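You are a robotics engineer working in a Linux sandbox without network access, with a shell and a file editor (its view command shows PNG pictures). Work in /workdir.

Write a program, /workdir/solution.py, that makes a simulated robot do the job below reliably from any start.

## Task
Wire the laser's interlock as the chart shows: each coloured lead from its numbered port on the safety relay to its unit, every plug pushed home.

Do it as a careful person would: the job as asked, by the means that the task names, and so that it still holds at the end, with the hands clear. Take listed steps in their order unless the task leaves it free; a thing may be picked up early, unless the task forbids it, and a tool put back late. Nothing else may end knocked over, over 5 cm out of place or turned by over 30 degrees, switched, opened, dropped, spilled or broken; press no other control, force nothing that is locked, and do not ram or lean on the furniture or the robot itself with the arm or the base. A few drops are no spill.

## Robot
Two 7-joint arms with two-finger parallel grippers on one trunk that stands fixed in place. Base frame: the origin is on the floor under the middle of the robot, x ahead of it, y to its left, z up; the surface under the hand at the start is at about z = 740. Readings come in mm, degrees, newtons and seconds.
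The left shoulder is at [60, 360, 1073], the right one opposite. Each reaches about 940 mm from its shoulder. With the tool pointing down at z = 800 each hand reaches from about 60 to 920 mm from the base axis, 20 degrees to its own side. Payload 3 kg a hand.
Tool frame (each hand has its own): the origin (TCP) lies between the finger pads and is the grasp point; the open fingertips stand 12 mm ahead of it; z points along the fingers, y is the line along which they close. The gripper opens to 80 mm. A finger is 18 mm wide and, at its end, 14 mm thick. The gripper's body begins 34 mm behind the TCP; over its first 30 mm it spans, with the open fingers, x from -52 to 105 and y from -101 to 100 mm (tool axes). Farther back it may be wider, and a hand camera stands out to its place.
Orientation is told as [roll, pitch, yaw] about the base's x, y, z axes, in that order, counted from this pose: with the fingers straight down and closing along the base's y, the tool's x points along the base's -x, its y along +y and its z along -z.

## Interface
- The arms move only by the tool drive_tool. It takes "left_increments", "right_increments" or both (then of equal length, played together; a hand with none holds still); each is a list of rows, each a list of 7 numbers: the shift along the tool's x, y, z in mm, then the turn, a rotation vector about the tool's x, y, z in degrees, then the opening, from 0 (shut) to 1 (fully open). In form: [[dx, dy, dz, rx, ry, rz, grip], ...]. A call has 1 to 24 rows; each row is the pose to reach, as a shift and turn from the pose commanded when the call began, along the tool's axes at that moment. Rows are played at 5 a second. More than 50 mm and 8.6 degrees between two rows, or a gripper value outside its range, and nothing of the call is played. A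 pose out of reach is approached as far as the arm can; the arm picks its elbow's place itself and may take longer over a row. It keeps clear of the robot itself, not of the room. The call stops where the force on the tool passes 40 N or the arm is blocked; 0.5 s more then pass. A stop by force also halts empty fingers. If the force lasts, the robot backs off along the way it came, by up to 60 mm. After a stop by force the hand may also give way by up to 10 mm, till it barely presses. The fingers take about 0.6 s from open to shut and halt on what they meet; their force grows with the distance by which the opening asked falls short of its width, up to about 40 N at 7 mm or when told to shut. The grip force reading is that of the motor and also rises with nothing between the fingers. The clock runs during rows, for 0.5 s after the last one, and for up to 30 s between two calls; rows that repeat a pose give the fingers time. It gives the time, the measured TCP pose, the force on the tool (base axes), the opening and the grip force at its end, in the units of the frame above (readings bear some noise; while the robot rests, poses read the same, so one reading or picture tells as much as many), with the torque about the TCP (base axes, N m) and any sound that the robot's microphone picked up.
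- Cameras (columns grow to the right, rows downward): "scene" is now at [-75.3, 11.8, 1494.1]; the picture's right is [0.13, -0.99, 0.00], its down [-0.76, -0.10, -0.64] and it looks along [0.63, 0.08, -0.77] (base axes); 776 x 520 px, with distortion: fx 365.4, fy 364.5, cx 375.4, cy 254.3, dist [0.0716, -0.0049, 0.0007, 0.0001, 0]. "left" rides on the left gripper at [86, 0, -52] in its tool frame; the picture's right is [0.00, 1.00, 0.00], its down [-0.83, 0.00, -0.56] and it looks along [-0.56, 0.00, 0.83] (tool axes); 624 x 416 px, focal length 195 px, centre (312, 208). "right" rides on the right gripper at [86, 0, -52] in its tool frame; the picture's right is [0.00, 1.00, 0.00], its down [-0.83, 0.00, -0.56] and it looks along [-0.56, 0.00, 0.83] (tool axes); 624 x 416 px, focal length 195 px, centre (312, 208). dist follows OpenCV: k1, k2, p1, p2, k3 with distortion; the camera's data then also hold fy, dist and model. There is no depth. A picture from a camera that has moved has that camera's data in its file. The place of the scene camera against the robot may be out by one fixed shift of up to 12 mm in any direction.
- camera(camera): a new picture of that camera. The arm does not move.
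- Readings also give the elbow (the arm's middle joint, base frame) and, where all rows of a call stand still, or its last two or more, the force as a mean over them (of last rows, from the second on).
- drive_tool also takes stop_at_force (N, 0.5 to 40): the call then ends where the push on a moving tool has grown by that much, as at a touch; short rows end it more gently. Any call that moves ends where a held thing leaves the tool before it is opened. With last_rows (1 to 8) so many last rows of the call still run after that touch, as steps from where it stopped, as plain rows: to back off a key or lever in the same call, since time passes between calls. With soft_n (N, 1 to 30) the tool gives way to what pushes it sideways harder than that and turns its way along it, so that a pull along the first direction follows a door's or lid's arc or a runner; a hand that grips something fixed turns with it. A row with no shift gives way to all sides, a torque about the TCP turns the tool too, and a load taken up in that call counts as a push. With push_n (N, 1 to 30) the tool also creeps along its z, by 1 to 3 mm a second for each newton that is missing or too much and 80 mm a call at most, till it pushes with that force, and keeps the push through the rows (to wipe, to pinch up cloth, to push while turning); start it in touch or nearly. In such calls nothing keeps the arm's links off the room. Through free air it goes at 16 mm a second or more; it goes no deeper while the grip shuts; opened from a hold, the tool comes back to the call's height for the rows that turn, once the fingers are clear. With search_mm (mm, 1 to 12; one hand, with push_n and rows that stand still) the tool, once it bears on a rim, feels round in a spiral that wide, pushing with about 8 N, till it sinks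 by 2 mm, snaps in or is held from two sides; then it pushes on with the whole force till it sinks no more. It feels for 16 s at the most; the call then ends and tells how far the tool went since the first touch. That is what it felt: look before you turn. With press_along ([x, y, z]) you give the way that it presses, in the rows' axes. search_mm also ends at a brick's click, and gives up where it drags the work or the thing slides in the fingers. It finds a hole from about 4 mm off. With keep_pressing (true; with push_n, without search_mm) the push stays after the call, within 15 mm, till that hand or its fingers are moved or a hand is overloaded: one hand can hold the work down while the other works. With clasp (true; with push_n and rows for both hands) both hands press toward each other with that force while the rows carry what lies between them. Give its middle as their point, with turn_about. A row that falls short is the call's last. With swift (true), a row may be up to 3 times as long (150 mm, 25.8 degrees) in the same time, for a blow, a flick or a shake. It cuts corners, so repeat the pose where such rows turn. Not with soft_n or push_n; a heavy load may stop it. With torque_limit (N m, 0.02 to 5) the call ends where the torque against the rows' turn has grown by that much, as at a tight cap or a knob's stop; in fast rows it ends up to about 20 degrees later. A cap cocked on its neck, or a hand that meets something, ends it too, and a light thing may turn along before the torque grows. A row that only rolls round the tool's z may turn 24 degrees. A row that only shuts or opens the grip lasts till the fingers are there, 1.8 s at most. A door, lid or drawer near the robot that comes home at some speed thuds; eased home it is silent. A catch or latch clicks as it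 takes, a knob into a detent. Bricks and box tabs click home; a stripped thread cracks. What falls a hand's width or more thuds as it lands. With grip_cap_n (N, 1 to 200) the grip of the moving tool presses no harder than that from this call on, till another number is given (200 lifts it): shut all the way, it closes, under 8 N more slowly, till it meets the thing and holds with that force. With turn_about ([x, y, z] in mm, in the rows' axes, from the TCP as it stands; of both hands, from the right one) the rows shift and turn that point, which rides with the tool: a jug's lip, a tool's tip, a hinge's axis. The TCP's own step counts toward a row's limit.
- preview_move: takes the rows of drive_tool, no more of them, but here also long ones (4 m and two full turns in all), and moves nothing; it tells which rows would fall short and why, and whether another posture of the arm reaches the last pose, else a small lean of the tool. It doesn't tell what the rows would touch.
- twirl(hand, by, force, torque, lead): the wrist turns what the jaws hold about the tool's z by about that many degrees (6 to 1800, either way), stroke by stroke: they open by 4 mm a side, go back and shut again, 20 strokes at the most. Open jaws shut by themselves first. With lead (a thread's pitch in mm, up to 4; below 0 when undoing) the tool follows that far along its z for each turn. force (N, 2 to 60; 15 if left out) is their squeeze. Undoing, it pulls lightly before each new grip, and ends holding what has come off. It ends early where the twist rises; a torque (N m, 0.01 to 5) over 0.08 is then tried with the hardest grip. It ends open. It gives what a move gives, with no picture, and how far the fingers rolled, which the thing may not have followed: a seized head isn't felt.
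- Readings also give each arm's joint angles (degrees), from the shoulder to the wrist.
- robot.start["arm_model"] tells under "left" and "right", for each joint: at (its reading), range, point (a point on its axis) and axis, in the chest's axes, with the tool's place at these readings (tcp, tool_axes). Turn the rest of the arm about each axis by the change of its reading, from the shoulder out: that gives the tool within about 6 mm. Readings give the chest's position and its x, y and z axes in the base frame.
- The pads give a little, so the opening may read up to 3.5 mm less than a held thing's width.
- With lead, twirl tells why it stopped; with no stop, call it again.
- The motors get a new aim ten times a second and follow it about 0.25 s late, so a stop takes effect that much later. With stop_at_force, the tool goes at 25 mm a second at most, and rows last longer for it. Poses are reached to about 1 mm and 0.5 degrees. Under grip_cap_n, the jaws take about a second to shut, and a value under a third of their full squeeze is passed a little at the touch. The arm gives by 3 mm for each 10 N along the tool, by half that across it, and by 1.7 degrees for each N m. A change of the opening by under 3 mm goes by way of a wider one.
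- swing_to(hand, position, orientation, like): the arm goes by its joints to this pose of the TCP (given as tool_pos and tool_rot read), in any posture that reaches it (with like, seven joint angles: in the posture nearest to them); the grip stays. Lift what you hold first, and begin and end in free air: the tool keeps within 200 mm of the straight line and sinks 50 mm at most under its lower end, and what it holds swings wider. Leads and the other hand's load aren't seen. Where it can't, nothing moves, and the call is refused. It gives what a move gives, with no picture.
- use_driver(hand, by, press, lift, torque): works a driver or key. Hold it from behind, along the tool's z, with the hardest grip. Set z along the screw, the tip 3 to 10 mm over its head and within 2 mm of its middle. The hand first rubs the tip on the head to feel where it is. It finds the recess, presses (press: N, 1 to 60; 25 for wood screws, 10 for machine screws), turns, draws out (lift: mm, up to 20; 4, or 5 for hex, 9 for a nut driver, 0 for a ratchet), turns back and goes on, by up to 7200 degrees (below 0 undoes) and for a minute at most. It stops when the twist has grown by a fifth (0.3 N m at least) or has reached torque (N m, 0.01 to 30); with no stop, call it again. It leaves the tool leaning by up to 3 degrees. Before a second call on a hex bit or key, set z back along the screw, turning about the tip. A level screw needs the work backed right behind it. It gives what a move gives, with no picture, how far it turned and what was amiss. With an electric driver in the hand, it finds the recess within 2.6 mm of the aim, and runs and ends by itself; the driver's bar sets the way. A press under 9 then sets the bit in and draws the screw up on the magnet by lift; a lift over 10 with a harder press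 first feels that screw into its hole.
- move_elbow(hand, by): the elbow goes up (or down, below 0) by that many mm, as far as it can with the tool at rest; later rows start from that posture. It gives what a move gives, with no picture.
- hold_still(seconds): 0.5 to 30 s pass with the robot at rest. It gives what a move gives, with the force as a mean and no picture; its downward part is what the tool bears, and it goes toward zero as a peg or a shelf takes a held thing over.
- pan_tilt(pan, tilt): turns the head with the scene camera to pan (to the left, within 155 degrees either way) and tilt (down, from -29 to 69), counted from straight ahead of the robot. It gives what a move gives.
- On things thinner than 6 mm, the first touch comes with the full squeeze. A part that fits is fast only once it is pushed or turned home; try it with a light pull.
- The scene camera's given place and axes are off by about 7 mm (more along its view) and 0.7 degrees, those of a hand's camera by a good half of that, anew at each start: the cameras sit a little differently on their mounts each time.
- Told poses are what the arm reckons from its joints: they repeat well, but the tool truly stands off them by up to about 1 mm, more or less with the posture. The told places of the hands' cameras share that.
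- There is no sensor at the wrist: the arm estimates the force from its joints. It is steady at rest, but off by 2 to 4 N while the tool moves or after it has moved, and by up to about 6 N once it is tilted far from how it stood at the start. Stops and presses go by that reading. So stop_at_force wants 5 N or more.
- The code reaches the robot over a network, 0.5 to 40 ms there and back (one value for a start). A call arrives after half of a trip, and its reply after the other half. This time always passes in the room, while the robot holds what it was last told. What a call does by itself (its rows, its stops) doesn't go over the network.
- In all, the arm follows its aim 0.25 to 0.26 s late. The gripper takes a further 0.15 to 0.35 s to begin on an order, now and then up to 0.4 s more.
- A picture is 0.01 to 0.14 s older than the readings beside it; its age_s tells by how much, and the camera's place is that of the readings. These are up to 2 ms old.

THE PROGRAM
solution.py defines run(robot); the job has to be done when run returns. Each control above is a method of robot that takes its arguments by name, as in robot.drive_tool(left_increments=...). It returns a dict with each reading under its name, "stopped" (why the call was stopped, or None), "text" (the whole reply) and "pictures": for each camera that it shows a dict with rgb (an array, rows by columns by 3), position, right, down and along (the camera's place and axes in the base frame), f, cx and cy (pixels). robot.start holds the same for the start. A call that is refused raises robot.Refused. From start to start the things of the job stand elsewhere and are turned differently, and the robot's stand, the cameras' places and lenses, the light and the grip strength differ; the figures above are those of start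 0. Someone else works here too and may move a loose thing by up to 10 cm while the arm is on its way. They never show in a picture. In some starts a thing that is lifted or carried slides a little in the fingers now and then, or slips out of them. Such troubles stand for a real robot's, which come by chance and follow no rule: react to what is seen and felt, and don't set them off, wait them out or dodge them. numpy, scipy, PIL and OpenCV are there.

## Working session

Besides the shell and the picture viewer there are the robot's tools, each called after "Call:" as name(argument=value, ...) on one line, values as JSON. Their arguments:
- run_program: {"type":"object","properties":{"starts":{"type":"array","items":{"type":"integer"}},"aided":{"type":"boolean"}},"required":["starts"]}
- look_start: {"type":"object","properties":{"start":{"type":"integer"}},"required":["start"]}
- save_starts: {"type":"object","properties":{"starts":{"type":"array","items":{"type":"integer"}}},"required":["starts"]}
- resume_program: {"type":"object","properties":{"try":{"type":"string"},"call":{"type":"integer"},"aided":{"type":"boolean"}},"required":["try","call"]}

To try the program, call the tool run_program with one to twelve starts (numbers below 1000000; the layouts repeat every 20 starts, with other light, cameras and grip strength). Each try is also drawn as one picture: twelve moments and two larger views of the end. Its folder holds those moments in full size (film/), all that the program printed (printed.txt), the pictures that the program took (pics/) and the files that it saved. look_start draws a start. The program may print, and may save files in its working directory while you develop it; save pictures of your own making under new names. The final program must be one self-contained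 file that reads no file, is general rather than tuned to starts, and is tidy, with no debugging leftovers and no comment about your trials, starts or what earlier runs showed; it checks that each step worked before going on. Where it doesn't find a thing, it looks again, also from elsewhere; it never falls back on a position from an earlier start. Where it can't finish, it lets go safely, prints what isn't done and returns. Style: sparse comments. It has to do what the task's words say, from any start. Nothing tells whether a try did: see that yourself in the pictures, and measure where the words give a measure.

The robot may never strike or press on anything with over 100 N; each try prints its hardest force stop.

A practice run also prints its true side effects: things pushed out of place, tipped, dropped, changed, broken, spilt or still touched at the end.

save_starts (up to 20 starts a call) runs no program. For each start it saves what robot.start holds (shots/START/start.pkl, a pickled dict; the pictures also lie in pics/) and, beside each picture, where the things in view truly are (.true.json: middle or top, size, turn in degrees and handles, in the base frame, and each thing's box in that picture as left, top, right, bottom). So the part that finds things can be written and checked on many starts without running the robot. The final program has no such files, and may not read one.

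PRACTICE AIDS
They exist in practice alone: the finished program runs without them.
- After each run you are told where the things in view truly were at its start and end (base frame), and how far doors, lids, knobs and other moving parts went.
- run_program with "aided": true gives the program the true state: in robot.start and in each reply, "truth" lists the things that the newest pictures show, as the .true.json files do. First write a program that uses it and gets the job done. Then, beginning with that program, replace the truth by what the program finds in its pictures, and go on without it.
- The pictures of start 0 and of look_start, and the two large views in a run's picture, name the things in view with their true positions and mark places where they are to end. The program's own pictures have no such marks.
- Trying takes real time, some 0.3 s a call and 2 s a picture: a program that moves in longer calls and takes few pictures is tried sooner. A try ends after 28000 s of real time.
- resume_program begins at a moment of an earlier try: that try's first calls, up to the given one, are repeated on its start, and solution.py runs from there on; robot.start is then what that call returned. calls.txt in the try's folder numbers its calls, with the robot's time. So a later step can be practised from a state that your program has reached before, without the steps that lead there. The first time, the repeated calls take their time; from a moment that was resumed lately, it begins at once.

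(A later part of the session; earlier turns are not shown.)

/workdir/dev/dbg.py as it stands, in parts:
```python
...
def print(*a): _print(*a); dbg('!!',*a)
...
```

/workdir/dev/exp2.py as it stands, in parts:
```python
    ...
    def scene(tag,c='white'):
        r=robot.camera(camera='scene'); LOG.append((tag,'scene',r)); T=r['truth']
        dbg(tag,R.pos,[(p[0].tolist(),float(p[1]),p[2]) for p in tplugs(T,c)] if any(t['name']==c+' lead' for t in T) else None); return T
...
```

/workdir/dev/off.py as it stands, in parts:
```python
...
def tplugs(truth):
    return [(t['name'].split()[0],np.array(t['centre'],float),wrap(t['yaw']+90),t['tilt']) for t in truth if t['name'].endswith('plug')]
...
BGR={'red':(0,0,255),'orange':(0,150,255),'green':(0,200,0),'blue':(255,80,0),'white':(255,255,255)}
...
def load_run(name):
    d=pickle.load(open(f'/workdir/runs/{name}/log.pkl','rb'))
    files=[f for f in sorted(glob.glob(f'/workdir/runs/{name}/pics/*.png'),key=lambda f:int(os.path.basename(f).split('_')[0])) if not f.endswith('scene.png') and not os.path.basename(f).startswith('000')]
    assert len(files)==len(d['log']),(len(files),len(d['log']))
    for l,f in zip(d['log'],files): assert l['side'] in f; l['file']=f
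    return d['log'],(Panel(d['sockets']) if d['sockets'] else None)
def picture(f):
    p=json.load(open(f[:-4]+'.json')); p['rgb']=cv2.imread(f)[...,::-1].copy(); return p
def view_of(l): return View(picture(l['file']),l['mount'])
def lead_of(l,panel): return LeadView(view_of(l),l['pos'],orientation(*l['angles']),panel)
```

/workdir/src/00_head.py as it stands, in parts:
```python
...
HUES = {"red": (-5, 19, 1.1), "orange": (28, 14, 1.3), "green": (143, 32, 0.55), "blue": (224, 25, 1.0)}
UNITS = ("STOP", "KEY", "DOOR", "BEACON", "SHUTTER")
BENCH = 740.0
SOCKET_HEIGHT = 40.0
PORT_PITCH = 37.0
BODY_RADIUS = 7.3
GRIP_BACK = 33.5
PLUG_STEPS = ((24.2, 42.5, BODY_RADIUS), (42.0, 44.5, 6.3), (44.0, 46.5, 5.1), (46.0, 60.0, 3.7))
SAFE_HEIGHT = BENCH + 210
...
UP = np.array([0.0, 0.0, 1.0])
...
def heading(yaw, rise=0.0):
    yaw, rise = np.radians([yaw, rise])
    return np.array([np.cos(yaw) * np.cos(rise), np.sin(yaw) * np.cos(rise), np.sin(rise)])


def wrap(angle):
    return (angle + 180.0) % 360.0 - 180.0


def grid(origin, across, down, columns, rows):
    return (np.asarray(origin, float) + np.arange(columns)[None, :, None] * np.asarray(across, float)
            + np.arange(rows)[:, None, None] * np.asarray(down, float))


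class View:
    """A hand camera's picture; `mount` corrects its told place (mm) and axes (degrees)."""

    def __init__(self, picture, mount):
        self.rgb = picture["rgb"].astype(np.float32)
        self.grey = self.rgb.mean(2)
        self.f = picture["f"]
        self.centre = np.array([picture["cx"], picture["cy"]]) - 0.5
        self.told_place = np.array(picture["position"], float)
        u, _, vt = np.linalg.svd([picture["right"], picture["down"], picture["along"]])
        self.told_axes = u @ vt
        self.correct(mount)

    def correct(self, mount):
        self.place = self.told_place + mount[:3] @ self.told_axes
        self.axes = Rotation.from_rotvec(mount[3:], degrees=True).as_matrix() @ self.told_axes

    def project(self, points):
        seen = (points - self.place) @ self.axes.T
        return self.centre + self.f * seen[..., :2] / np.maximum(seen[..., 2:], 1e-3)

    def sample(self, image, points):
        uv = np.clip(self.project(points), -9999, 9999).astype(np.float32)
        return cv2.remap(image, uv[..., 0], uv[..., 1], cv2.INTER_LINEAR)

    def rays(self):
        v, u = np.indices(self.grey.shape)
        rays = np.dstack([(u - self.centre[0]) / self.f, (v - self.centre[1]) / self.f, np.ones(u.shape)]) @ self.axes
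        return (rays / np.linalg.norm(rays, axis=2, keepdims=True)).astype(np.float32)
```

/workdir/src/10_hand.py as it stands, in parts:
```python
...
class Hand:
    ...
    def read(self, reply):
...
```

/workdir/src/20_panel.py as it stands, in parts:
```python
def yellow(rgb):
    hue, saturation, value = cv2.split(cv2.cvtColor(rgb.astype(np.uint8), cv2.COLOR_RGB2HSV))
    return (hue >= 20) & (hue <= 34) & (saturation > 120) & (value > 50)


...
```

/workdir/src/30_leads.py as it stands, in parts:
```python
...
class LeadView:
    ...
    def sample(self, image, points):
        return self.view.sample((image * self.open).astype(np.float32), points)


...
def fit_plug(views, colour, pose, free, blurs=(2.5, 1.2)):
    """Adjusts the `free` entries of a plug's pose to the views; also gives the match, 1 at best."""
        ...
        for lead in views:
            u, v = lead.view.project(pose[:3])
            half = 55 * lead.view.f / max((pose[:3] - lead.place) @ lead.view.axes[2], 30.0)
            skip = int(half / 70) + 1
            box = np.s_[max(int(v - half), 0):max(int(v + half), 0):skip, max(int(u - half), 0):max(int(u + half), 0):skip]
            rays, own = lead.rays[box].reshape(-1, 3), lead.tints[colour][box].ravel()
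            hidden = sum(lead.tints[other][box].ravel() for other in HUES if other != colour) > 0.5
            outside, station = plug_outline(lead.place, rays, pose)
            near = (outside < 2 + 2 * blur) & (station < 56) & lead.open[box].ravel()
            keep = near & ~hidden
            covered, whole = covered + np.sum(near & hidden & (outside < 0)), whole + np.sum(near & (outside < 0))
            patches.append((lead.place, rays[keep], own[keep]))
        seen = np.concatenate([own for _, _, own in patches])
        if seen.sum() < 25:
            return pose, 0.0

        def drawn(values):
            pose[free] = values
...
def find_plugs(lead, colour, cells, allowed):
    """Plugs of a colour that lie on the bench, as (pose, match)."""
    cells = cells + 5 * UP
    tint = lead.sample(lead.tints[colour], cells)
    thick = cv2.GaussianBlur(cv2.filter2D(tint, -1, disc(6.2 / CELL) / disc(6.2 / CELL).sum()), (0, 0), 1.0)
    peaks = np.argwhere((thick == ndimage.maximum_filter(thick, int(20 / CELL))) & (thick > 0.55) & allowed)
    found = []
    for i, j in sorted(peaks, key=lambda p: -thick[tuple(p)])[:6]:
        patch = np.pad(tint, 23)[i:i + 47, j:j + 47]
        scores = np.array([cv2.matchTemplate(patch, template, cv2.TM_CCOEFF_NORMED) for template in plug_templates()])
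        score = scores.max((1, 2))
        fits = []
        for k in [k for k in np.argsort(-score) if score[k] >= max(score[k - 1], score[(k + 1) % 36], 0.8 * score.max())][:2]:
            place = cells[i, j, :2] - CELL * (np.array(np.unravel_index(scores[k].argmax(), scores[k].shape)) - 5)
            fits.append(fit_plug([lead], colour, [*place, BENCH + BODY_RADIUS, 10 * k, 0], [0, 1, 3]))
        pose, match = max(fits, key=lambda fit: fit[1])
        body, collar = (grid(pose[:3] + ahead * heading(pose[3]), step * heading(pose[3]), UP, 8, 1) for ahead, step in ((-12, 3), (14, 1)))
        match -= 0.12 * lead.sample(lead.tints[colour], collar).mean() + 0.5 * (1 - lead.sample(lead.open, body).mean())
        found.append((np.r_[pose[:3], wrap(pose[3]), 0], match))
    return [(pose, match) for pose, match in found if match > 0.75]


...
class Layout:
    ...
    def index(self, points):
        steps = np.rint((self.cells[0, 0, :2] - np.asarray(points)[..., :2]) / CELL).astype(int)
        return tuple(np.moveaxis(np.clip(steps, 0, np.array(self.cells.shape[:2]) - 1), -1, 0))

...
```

```bash
cd /workdir; python3 - <<'E'
s=open('src/30_leads.py').read()
s=s.replace('''            near = (outside < 2 + 2 * blur) & (station < 56) & lead.open[box].ravel()
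''','''            glints = (station < 22) & (colour == "white")
            near = (outside < 2 + 2 * blur) & (station < 56) & ~glints & lead.open[box].ravel()
''')
s=s.replace('''        match -= 0.12 * lead.sample(lead.tints[colour], collar).mean() + 0.5 * (1 - lead.sample(lead.open, body).mean())
''','''        match -= 0.12 * lead.sample(lead.tints[colour], collar).min() + 0.5 * (1 - lead.sample(lead.open, body).mean())
''').replace("if match > 0.75]","if match > 0.7]")
open('src/30_leads.py','w').write(s)
E
python3 dev/t_lay.py 011_start0 011_start8 011_start11 011_start13 | tail -30
cat > dev/t_fit.py <<'E'
exec(open('/workdir/dev/off.py').read())
E={}
for r in sys.argv[1:]:
    log,P=load_run(r)
    S=[l for l in log if l['tag']=='take']
    for a,b in zip(S,S[1:]):
        if b['n']-a['n']!=2 or abs(a['pos'][2]-b['pos'][2])>3: continue
        V=[lead_of(l,P) for l in (a,b)]
        for c,p,y,t in tplugs(a['truth']):
            if p[2]>765 or abs(y)>100 or abs(p[1]-(a['pos'][1]+b['pos'][1])/2)>130 or not -10<a['pos'][0]-p[0]<90: continue
            p=p-5*heading(y)
            pose,m=fit_plug(V,c,[p[0]+2,p[1]-2,BENCH+BODY_RADIUS,y+3,0],[0,1,2,3,4],(6,2.5,1.2))
            e=pose[:3]-p; E.setdefault(c=='white',[]).append([e@heading(y),e@heading(y+90),e[2],wrap(pose[3]-y),pose[4],m*100])
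for k,v in E.items(): print(k,len(v),'\n',np.percentile(v,[0,10,50,90,100],axis=0))
E
python3 dev/t_fit.py 011_start0 011_start8 011_start11 011_start13
```

```text
011_start13 36 MISS white [  -2. -477.    7.] 31.0 90
[70.4 71.8 72.2 77.4 78.7 78.9 79.4 79.9 80.3 81.7 81.7 82.9] 265 1 0 cpu 0.7530717180000011 [[  0.9   0.8   0.5]
 [  2.1   2.4   1.7]
 [  8.    9.1 179.9]]
False 55 
 [[-1.5 -1.7 -2.1 -2.3 -5.2 95.2]
 [-1.  -1.2 -0.9 -0.9 -2.5 95.8]
 [ 0.5 -0.5  0.3 -0.2 -1.3 96.8]
 [ 1.4  0.2  0.9  0.6  1.6 97.5]
 [ 2.   0.6  1.5  2.   2.8 97.9]]
True 9 
 [[-1.2 -2.4 -1.1 -2.3 -5.3 83. ]
 [-0.8 -2.1 -1.  -1.7 -4.3 91. ]
 [-0.  -1.4 -0.4 -0.1 -1.1 95.5]
 [ 1.2 -0.1 -0.   0.1  0.6 97.2]
 [ 1.2  0.4  0.2  0.3  0.6 97.2]]
```

```bash
cd /workdir; python3 - <<'E'
exec(open('/workdir/dev/off.py').read())
rows=[]
for r in (0,8,13):
    log,P=load_run(f'011_start{r}')
    sc=cv2.imread(sorted(glob.glob(f'runs/011_start{r}/pics/*scene.png'))[1])[:416,76:700]
    rows.append(np.hstack([cv2.imread(log[0]['file']),cv2.imread(log[1]['file']),sc]))
cv2.imwrite('tmp/a.png',np.vstack(rows))
E
```

```text
(no output)
```

View /workdir/tmp/a.png

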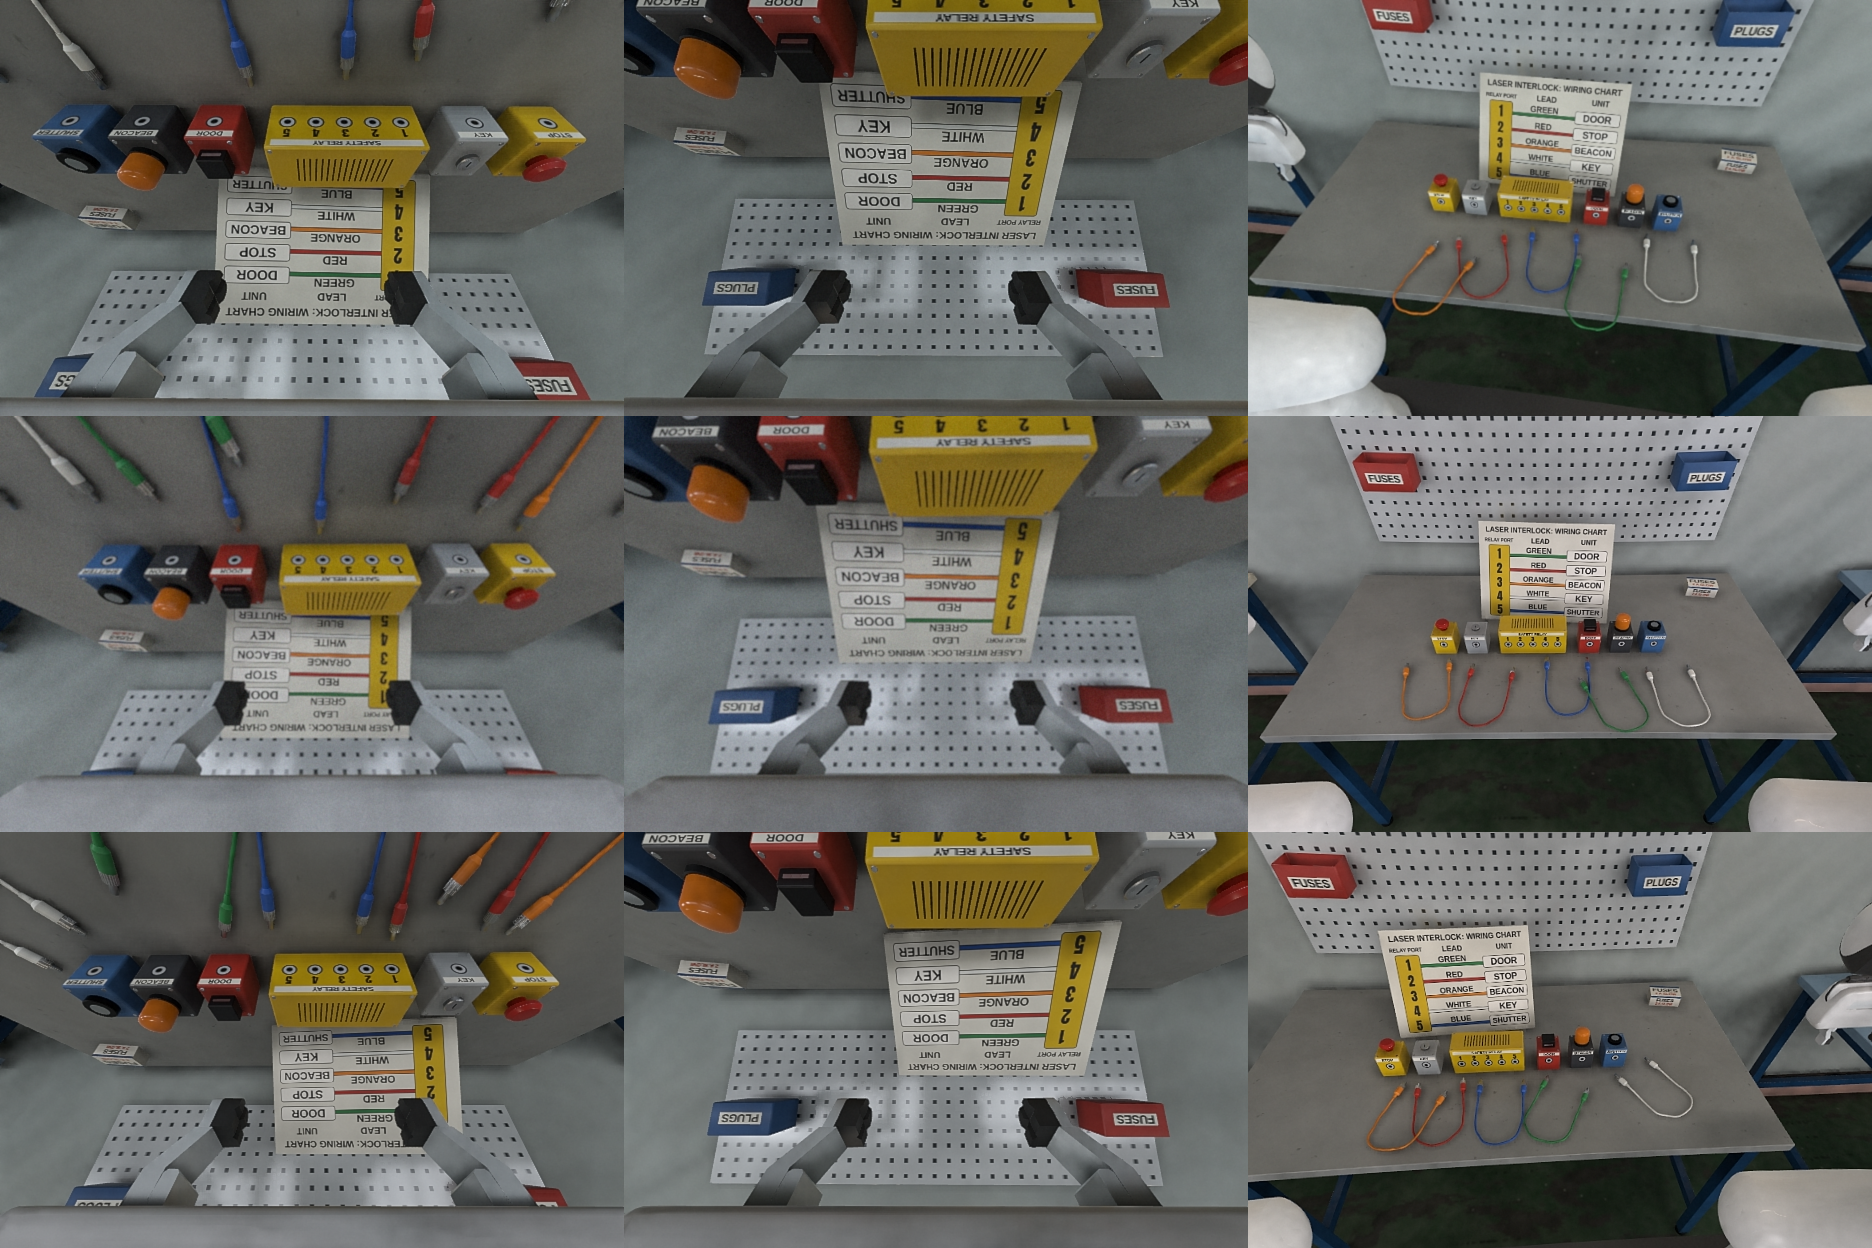

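```bash
cd /workdir; python3 - <<'E'
exec(open('/workdir/dev/off.py').read())
rows=[];labs=[]
for r in (0,8,11,13):
    log,P=load_run(f'011_start{r}')
    m={l['side']:l['mount'] for l in log}
    for l in log: l['mount']=m[l['side']]
    v=view_of(log[1]); up=heading(0,70)
    G=grid(np.array([P.face+170,P.sockets[3][1]+400,880])+220*up,[0,-1,0],-up,800,400)
    rows.append(v.sample(v.rgb,G)[...,::-1].astype(np.uint8))
    if r in(0,8):
      for l in [log[0]]+log[2:10]:
        v=view_of(l)
        labs.append(np.hstack([v.sample(v.rgb,grid(P.sockets[n]+[0,35,45],[0,-.5,0],[0,0,-.5],140,70))[...,::-1] for n in UNITS]).astype(np.uint8))
cv2.imwrite('tmp/a.png',np.vstack([np.hstack(rows[:2]),np.hstack(rows[2:])]))
cv2.imwrite('tmp/b.png',np.hstack([np.vstack(labs[:9]),np.vstack(labs[9:])]))
E
```

```text
(no output)
```

View /workdir/tmp/a.png

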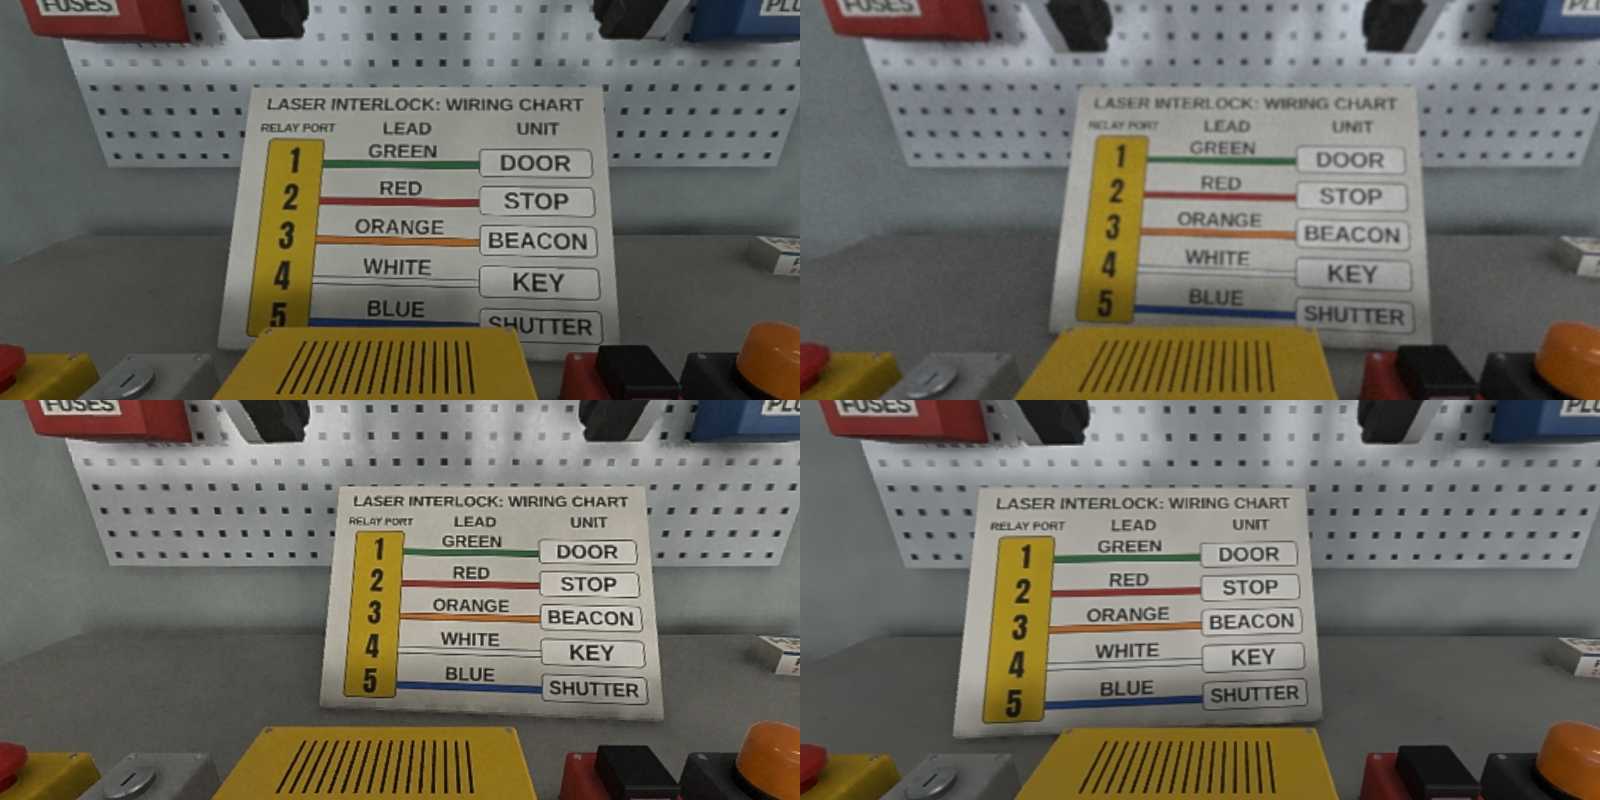

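View /workdir/tmp/b.png

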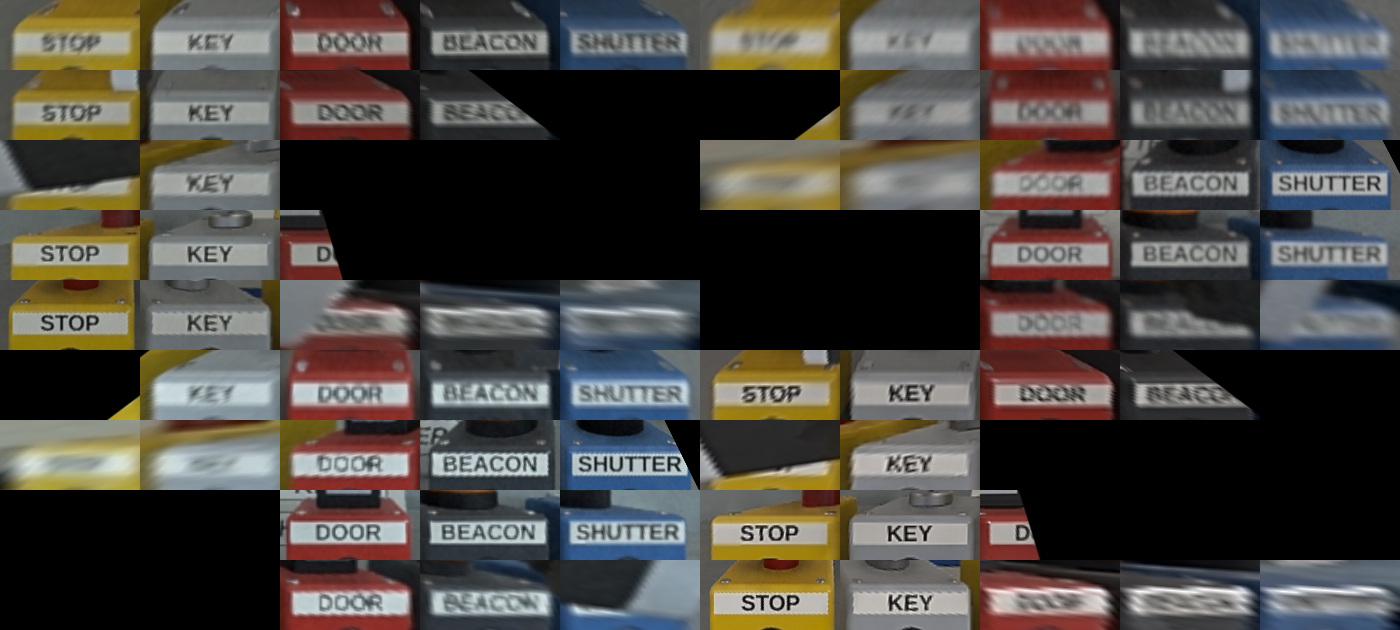

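```bash
cd /workdir; cat > src/25_chart.py <<'E'


def chart_stripes(rgb):
    """For each coloured line on the chart, its left and right ends in a picture that stands about upright."""
    paper = ndimage.median_filter(rgb[::4, ::4], (9, 9, 1))
    rgb = cv2.GaussianBlur(rgb / (cv2.resize(paper, rgb.shape[1::-1]) + 5), (0, 0), 1.0)
    red, green, blue = cv2.split(rgb)
    strength, hue = cv2.cartToPolar(red - (green + blue) / 2, (green - blue) * 0.866, angleInDegrees=True)
    stripes = {}
    for colour, (middle, spread, full) in HUES.items():
        labels, count = ndimage.label((strength > 0.2 * full) & (abs(wrap(hue - middle)) < spread))
        found = []
        for label in np.flatnonzero(np.bincount(labels.ravel(), minlength=count + 1)[1:] > 200) + 1:
            v, u = np.nonzero(labels == label)
            line = np.polyfit(u, v, 1)
            if np.ptp(u) > 80 and abs(line[0]) < 0.4 and np.std(v - np.polyval(line, u)) < 0.035 * np.ptp(u):
                found.append(np.array([(end, np.polyval(line, end)) for end in (u.min(), u.max())]))
        if found:
            stripes[colour] = max(found, key=lambda ends: ends[1, 0] - ends[0, 0])
    return stripes


def read_chart(view, face, y):
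    """The chart's rows from the top, each as the lead's colour and a picture of the unit's name."""
    up = heading(0, 62)
    rgb = view.sample(view.rgb, grid([face + 170, y + 450, BENCH + 140] + 220 * up, [0, -1, 0], -up, 900, 440))
    stripes = chart_stripes(rgb)
    if len(stripes) < len(HUES):
        return None
    ends = np.array(list(stripes.values()))
    length = np.median(ends[:, 1, 0] - ends[:, 0, 0])
    heights = ends[:, :, 1].mean(1)
    rows = np.rint((heights - heights.min()) / (ROW_PITCH * length))
    flat = np.array([(along, row) for row in rows for along in (0, 1)], np.float32)
    warp = cv2.findHomography(flat, ends.reshape(-1, 2))[0] if len(set(rows)) == len(rows) else None
    if warp is None or abs(cv2.perspectiveTransform(flat[None], warp)[0] - ends.reshape(-1, 2)).max() > 0.05 * length:
        return None

    def cell(row, left, right):
        step = LABEL_SCALE / 2
        spots = grid([left, row - 0.4], [step, 0], [0, step / ROW_PITCH], int((right - left) / step), int(0.8 * ROW_PITCH / step))
        return cv2.remap(rgb, cv2.perspectiveTransform(spots, warp).astype(np.float32), None, cv2.INTER_LINEAR)

    top = -1 if yellow(cell(-1, -0.3, -0.05)).mean() > 0.4 else 0
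    colours = dict(zip(rows, stripes))
    if rows.max() > top + 4:
        return None
    return [(colours.get(row, "white"), cell(row, 0.94, 1.78).mean(2)) for row in range(top, top + 5)]


def unit_label(views, socket):
    """The sharpest picture of the label over a unit's socket."""
    spots = grid(socket + [0, 26, LABEL_HEIGHT + 4.7], [0, -0.5, 0], -0.5 * UP, 105, 20)
    labels = [view.sample(view.grey, spots) for view in views]
    return max(labels, key=lambda label: (label.min() > 0) * np.mean(abs(np.diff(cv2.blur(label, (1, 3))))) / (label.mean() + 1))


def likeness(name, label):
    name, label = (cv2.GaussianBlur(image, (0, 0), 1.0) for image in (name, label))
    return max(cv2.matchTemplate(name, cv2.resize(label, None, fx=wide, fy=tall), cv2.TM_CCOEFF_NORMED).max()
               for wide in np.arange(0.86, 1.13, 0.03) for tall in (0.85, 1.0, 1.15))


def match_units(rows, labels):
    """For each row of the chart the index of the label that it names; None unless that is beyond doubt."""
    score = np.array([[likeness(name, label) for label in labels] for _, name in rows])
    orders = sorted(itertools.permutations(range(len(labels)), len(rows)), key=lambda order: -score[range(len(rows)), order].sum())
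    best, second = (score[range(len(rows)), order] for order in orders[:2])
    return orders[0] if best.sum() - second.sum() > 0.2 and np.median(best) > 0.6 else None
E
python3 - <<'E'
s=open('/workdir/src/00_head.py').read()
s=s.replace("PORT_PITCH = 37.0\n","PORT_PITCH = 37.0\nLABEL_HEIGHT = 24.0\nROW_PITCH, LABEL_SCALE = 0.245, 0.013\n")
open('/workdir/src/00_head.py','w').write(s)
E
cat > dev/t_chart.py <<'E'
exec(open('/workdir/dev/off.py').read())
tiles=[]
for r in sys.argv[1:]:
    log,P=load_run(r)
    m={l['side']:l['mount'] for l in log}
    F=[l for l in log if l['tag'] in('find_panel','calibrate','find_sockets','read_wiring')]
    V=[view_of(l) for l in F]
    labels=[unit_label(V,P.sockets[n]) for n in P.sockets if not (isinstance(n,int) and 1<=n<=5)]
    for l,v in zip(F,V):
        if l['angles'][1]>-30 or l['pos'][2]<1000: continue
        t=time.process_time(); rows=read_chart(v,P.face,P.sockets[3][1])
        if not rows: print(r,l['n'],'no chart'); continue
        score=np.array([[likeness(n,lab) for lab in labels] for _,n in rows]); o=match_units(rows,labels)
        good=score[range(5),(2,0,3,1,4)]; bad=score.copy(); bad[range(5),(2,0,3,1,4)]=0
        print(r,l['n'],[c[0] for c,_ in rows],o,(good*100).round(),(bad.max(1)*100).round(),round(time.process_time()-t,1))
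        tiles.append(np.hstack([n for _,n in rows]+[cv2.resize(x,(105,rows[0][1].shape[0])) for x in labels]))
cv2.imwrite('/workdir/tmp/a.png',cv2.resize(np.vstack(tiles),None,fx=1.5,fy=1.5))
E
python3 dev/t_chart.py 011_start0 011_start8 011_start11 011_start13
```

```text
011_start0 8 no chart
011_start8 8 no chart
011_start11 8 no chart
011_start13 8 no chartTraceback (most recent call last):
  File "/workdir/dev/t_chart.py", line 17, in <module>
    cv2.imwrite('/workdir/tmp/a.png',cv2.resize(np.vstack(tiles),None,fx=1.5,fy=1.5))
                                                ~~~~~~~~~^^^^^^^
    return _nx.concatenate(arrs, 0, dtype=dtype, casting=casting)
           ~~~~~~~~~~~~~~~^^^^^^^^^^^^^^^^^^^^^^^^^^^^^^^^^^^^^^^
ValueError: need at least one array to concatenate
```

View /workdir/tmp/a.png

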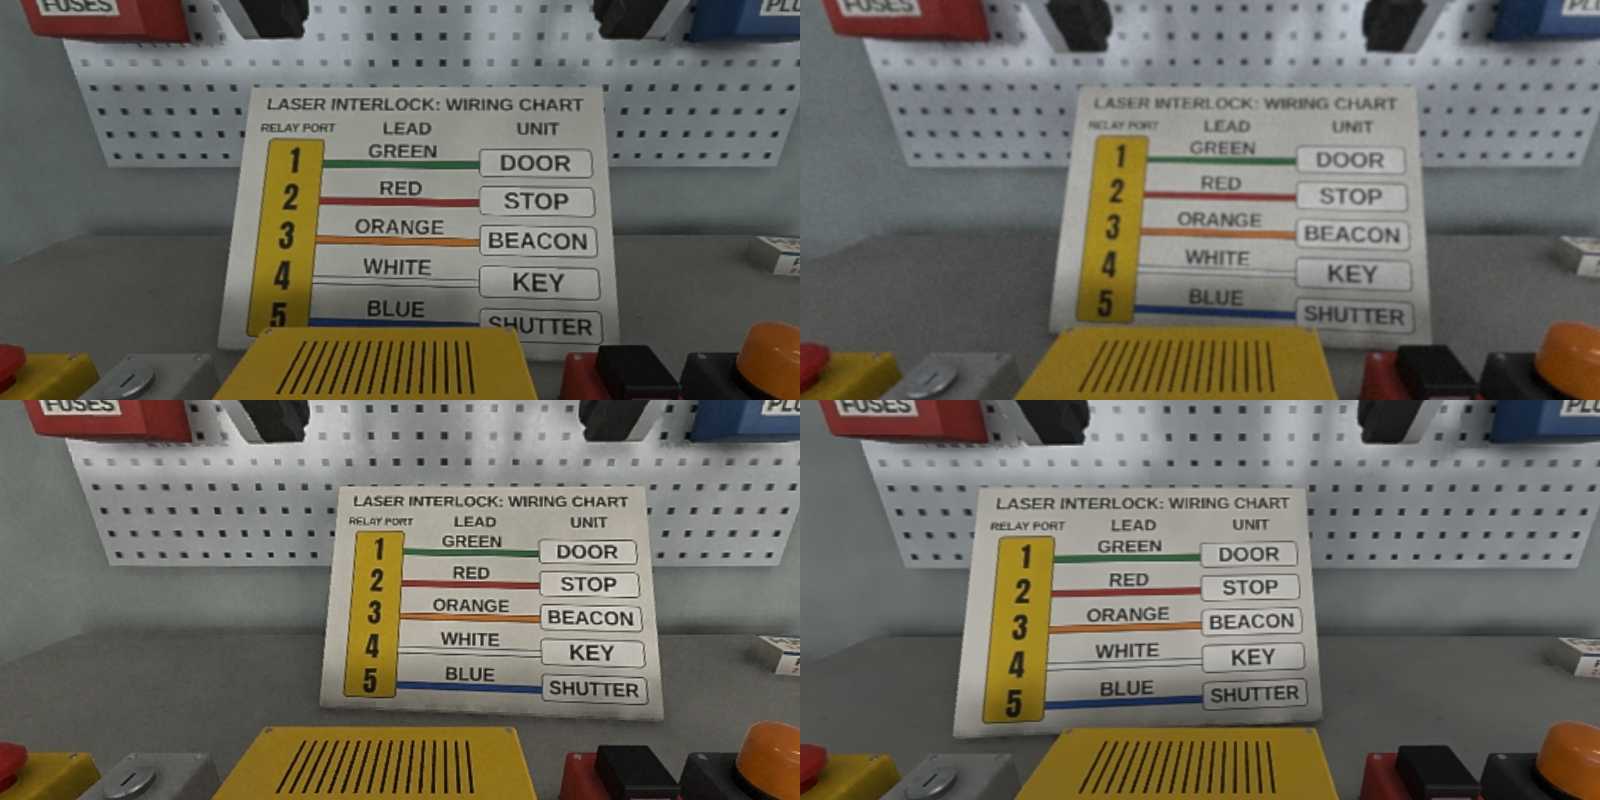

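```bash
cd /workdir; python3 - <<'E'
s=open('/workdir/src/25_chart.py').read()
s=s.replace('''    paper = ndimage.median_filter(rgb[::4, ::4], (9, 9, 1))
    rgb = cv2.GaussianBlur(rgb / (cv2.resize(paper, rgb.shape[1::-1]) + 5), (0, 0), 1.0)
    red, green, blue = cv2.split(rgb)
    strength, hue = cv2.cartToPolar(red - (green + blue) / 2, (green - blue) * 0.866, angleInDegrees=True)
''','''    rgb = cv2.GaussianBlur(rgb / np.median(rgb[rgb.min(2) > 0.7 * rgb.max(2)], 0), (0, 0), 1.0)
    strength, hue = chroma(rgb)
    strength /= rgb.mean(2) + 0.1
''')
open('/workdir/src/25_chart.py','w').write(s)
s=open('/workdir/src/30_leads.py').read()
s=s.replace('''        red, green, blue = cv2.split(rgb)
        strength, hue = cv2.cartToPolar(red - (green + blue) / 2, (green - blue) * 0.866, angleInDegrees=True)
''','''        strength, hue = chroma(rgb)
''')
open('/workdir/src/30_leads.py','w').write(s)
s=open('/workdir/src/00_head.py').read()
s=s.replace('''class View:''','''def chroma(rgb):
    """Strength and hue of the colours in a white-balanced picture."""
    red, green, blue = cv2.split(rgb)
    return cv2.cartToPolar(red - (green + blue) / 2, (green - blue) * 0.866, angleInDegrees=True)


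class View:''')
open('/workdir/src/00_head.py','w').write(s)
E
python3 - <<'E'
exec(open('/workdir/dev/off.py').read())
out=[]
for r in (0,8,11,13):
    log,P=load_run(f'011_start{r}'); view=view_of(log[1]); up=heading(0,62)
    rgb = view.sample(view.rgb, grid([P.face + 170, P.sockets[3][1] + 450, BENCH + 140] + 220 * up, [0, -1, 0], -up, 900, 440))
    print({c:e.ravel().round() for c,e in chart_stripes(rgb).items()})
    n = cv2.GaussianBlur(rgb / np.median(rgb[rgb.min(2) > 0.7 * rgb.max(2)], 0), (0, 0), 1.0)
    st,hue=chroma(n); st/=n.mean(2)+.1
    im=(rgb[...,::-1]*.6).astype(np.uint8)
    for c,(m,sp,f) in HUES.items(): im[(st>.2*f)&(abs(wrap(hue-m))<sp)]=BGR[c]
    out.append(im)
cv2.imwrite('tmp/a.png',np.vstack([np.hstack(out[:2]),np.hstack(out[2:])]))
E
```

```text
{'red': array([371., 201., 533., 204.]), 'orange': array([366., 241., 532., 244.]), 'green': array([373., 162., 533., 165.]), 'blue': array([365., 320., 527., 323.])}
{'red': array([396., 190., 542., 192.]), 'orange': array([390., 226., 541., 229.]), 'green': array([399., 154., 542., 156.]), 'blue': array([391., 297., 538., 303.])}
{'red': array([456., 181., 594., 185.]), 'orange': array([451., 215., 593., 219.]), 'green': array([458., 148., 594., 151.]), 'blue': array([451., 282., 591., 288.])}
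{'red': array([295., 192., 444., 188.]), 'orange': array([309., 324., 497., 317.]), 'green': array([295., 156., 441., 154.]), 'blue': array([297., 301., 447., 294.])}
```

View /workdir/tmp/a.png

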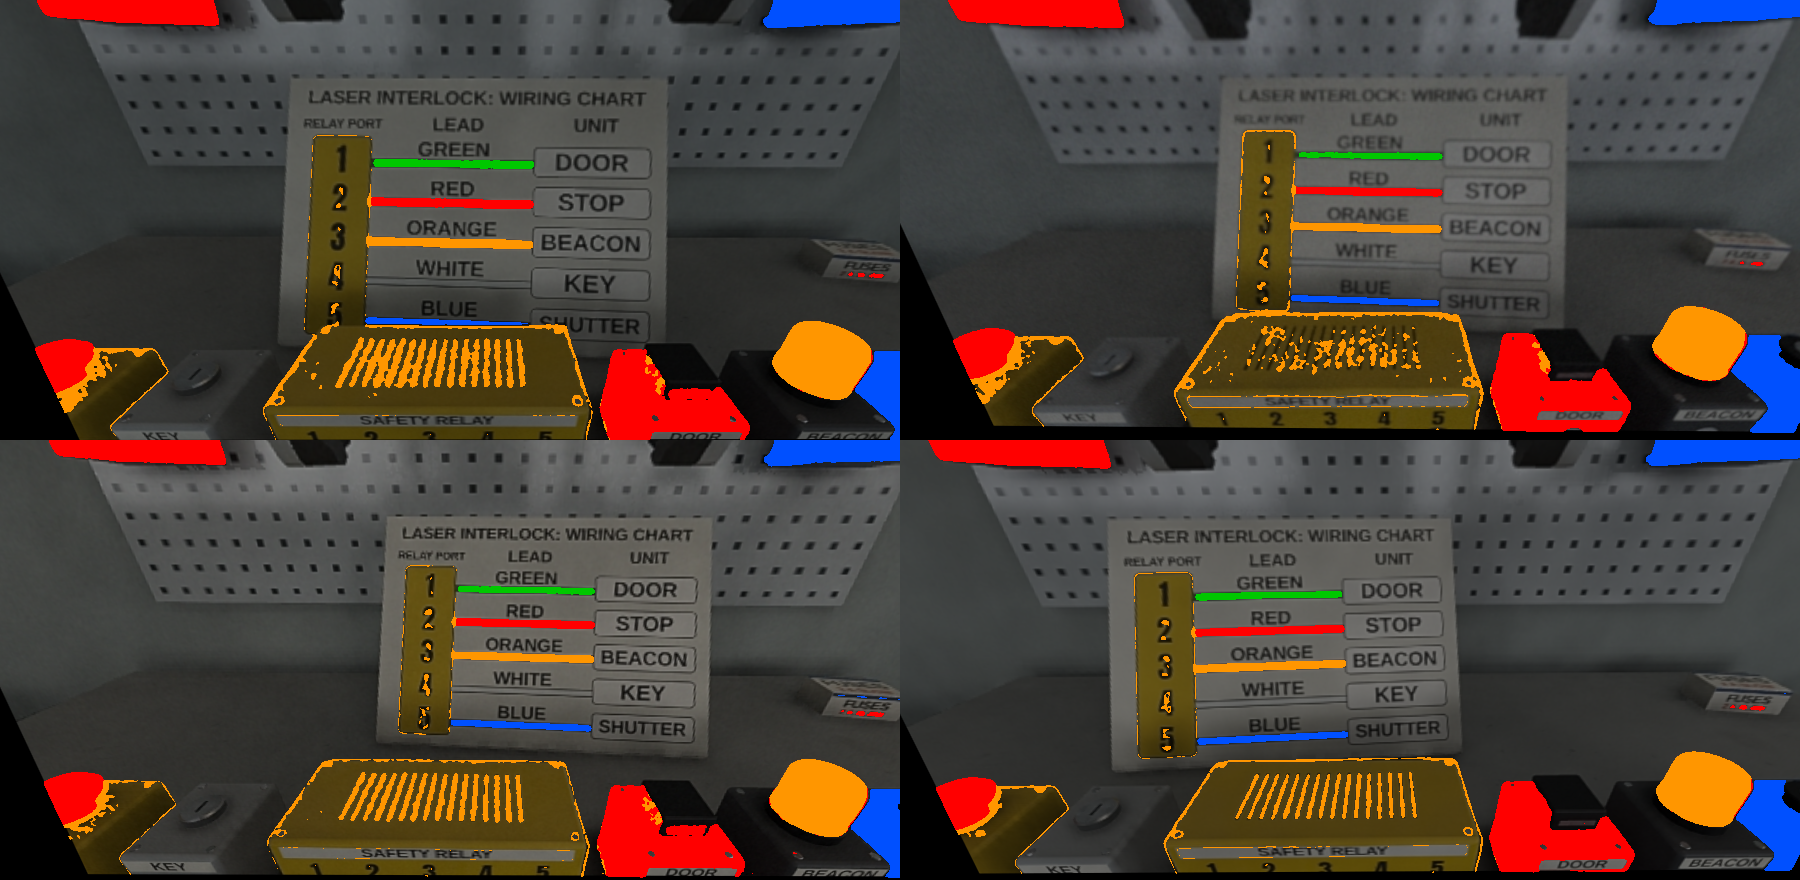

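```bash
cd /workdir; python3 - <<'E'
s=open('/workdir/src/25_chart.py').read()
a=s.index('def chart_stripes'); b=s.index('def unit_label')
s=s[:a]+'''def chart_stripes(rgb):
    """For each colour, the ends of the level lines of that colour in a picture."""
    rgb = cv2.GaussianBlur(rgb / np.median(rgb[rgb.min(2) > 0.7 * rgb.max(2)], 0), (0, 0), 1.0)
    strength, hue = chroma(rgb)
    stripes = {colour: [] for colour in HUES}
    for colour, (middle, spread, full) in HUES.items():
        mask = (strength > 0.2 * full * (rgb.mean(2) + 0.1)) & (abs(wrap(hue - middle)) < spread - 4)
        labels, count = ndimage.label(ndimage.binary_opening(mask, np.ones((2, 11))))
        for label in range(1, count + 1):
            v, u = np.nonzero(labels == label)
            line = np.polyfit(u, v, 1)
            if np.ptp(u) > 80 and abs(line[0]) < 0.4 and np.std(v - np.polyval(line, u)) < 0.035 * np.ptp(u):
                stripes[colour].append([(end, np.polyval(line, end)) for end in (u.min(), u.max())])
    return stripes


def fit_rows(ends):
    """Row numbers for the stripes, and the map from (share of a stripe's length, row) to the picture, with its misfit."""
    length = np.median(ends[:, 1, 0] - ends[:, 0, 0])
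    heights = ends[:, :, 1].mean(1)
    rows = np.rint((heights - heights.min()) / (ROW_PITCH * length))
    flat = np.array([(along, row) for row in rows for along in (0, 1)], np.float32)
    warp = cv2.findHomography(flat, ends.reshape(-1, 2))[0] if len(set(rows)) == len(rows) else None
    if warp is None or np.ptp(ends[:, 1, 0] - ends[:, 0, 0]) > 0.25 * length:
        return np.inf, None, None
    return abs(cv2.perspectiveTransform(flat[None], warp)[0] - ends.reshape(-1, 2)).max() / length, rows, warp


def read_chart(view, face, y):
    """The chart's rows from the top, each as the lead's colour and a picture of the unit's name."""
    up = heading(0, 62)
    rgb = view.sample(view.rgb, grid([face + 170, y + 450, BENCH + 140] + 220 * up, [0, -1, 0], -up, 900, 440))
    stripes = chart_stripes(rgb)
    fits = [fit_rows(np.array(ends)) for ends in itertools.product(*stripes.values())]
    misfit, rows, warp = min(fits, key=lambda fit: fit[0], default=(np.inf, None, None))
    if misfit > 0.05:
        return None

    def cell(row, left, right):
        step = LABEL_SCALE / 2
        spots = grid([left, row - 0.4], [step, 0], [0, step / ROW_PITCH], int((right - left) / step), int(0.8 * ROW_PITCH / step))
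        return cv2.remap(rgb, cv2.perspectiveTransform(spots, warp).astype(np.float32), None, cv2.INTER_LINEAR)

    top = -1 if yellow(cell(-1, -0.3, -0.05)).mean() > 0.4 else 0
    colours = dict(zip(rows, stripes))
    if rows.max() > top + 4:
        return None
    return [(colours.get(row, "white"), cell(row, 0.94, 1.78).mean(2)) for row in range(top, top + 5)]


'''+s[b:]
open('/workdir/src/25_chart.py','w').write(s)
E
python3 dev/t_chart.py 011_start0 011_start8 011_start11 011_start13
```

```text
011_start0 8 ['g', 'r', 'o', 'w', 'b'] (2, 0, 3, 1, 4) [85. 96. 84. 90. 71.] [63. 62. 43. 55. 35.] 0.6
011_start8 8 ['g', 'r', 'o', 'w', 'b'] None [59. 93. 20. 90. 31.] [62. 54. 32. 56. 33.] 0.6
011_start11 8 ['g', 'r', 'o', 'w', 'b'] None [32. 89. 49. 93. 49.] [65. 41. 34. 57. 41.] 0.6
011_start13 8 ['g', 'r', 'o', 'w', 'b'] (2, 0, 3, 1, 4) [54. 94. 24. 62. 83.] [63. 49. 46. 55. 31.] 0.6[ WARN:0@3.209] global loadsave.cpp:1063 imwrite_ Unsupported depth image for selected encoder is fallbacked to CV_8U.
```

View /workdir/tmp/a.png

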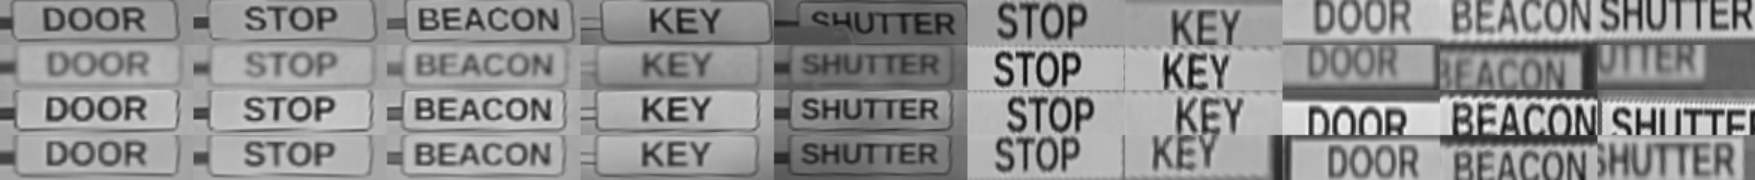

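```bash
cd /workdir; sed -i "s/    V=\[view_of(l) for l in F\]/    for l in F: l['mount']=m[l['side']]\n    V=[view_of(l) for l in F]/" dev/t_chart.py; python3 - <<'E'
s=open('/workdir/src/25_chart.py').read()
s=s.replace("    name, label = (cv2.GaussianBlur(image, (0, 0), 1.0) for image in (name, label))\n","    name, label = (cv2.GaussianBlur(image / (ndimage.grey_closing(image, (9, 9)) + 1), (0, 0), 1.0) for image in (name, label))\n")
open('/workdir/src/25_chart.py','w').write(s)
E
python3 dev/t_chart.py 011_start0 011_start8 011_start11 011_start13 2>/dev/null
```

```text
011_start0 8 ['g', 'r', 'o', 'w', 'b'] (2, 0, 3, 1, 4) [96. 97. 87. 95. 83.] [66. 72. 43. 62. 38.] 0.6
011_start8 8 ['g', 'r', 'o', 'w', 'b'] (2, 0, 3, 1, 4) [71. 94. 91. 96. 93.] [63. 57. 45. 62. 52.] 0.6
011_start11 8 ['g', 'r', 'o', 'w', 'b'] (2, 0, 3, 1, 4) [93. 95. 96. 96. 97.] [64. 71. 51. 62. 48.] 0.6
011_start13 8 ['g', 'r', 'o', 'w', 'b'] (2, 0, 3, 1, 4) [90. 98. 94. 96. 93.] [66. 69. 47. 63. 48.] 0.6
```

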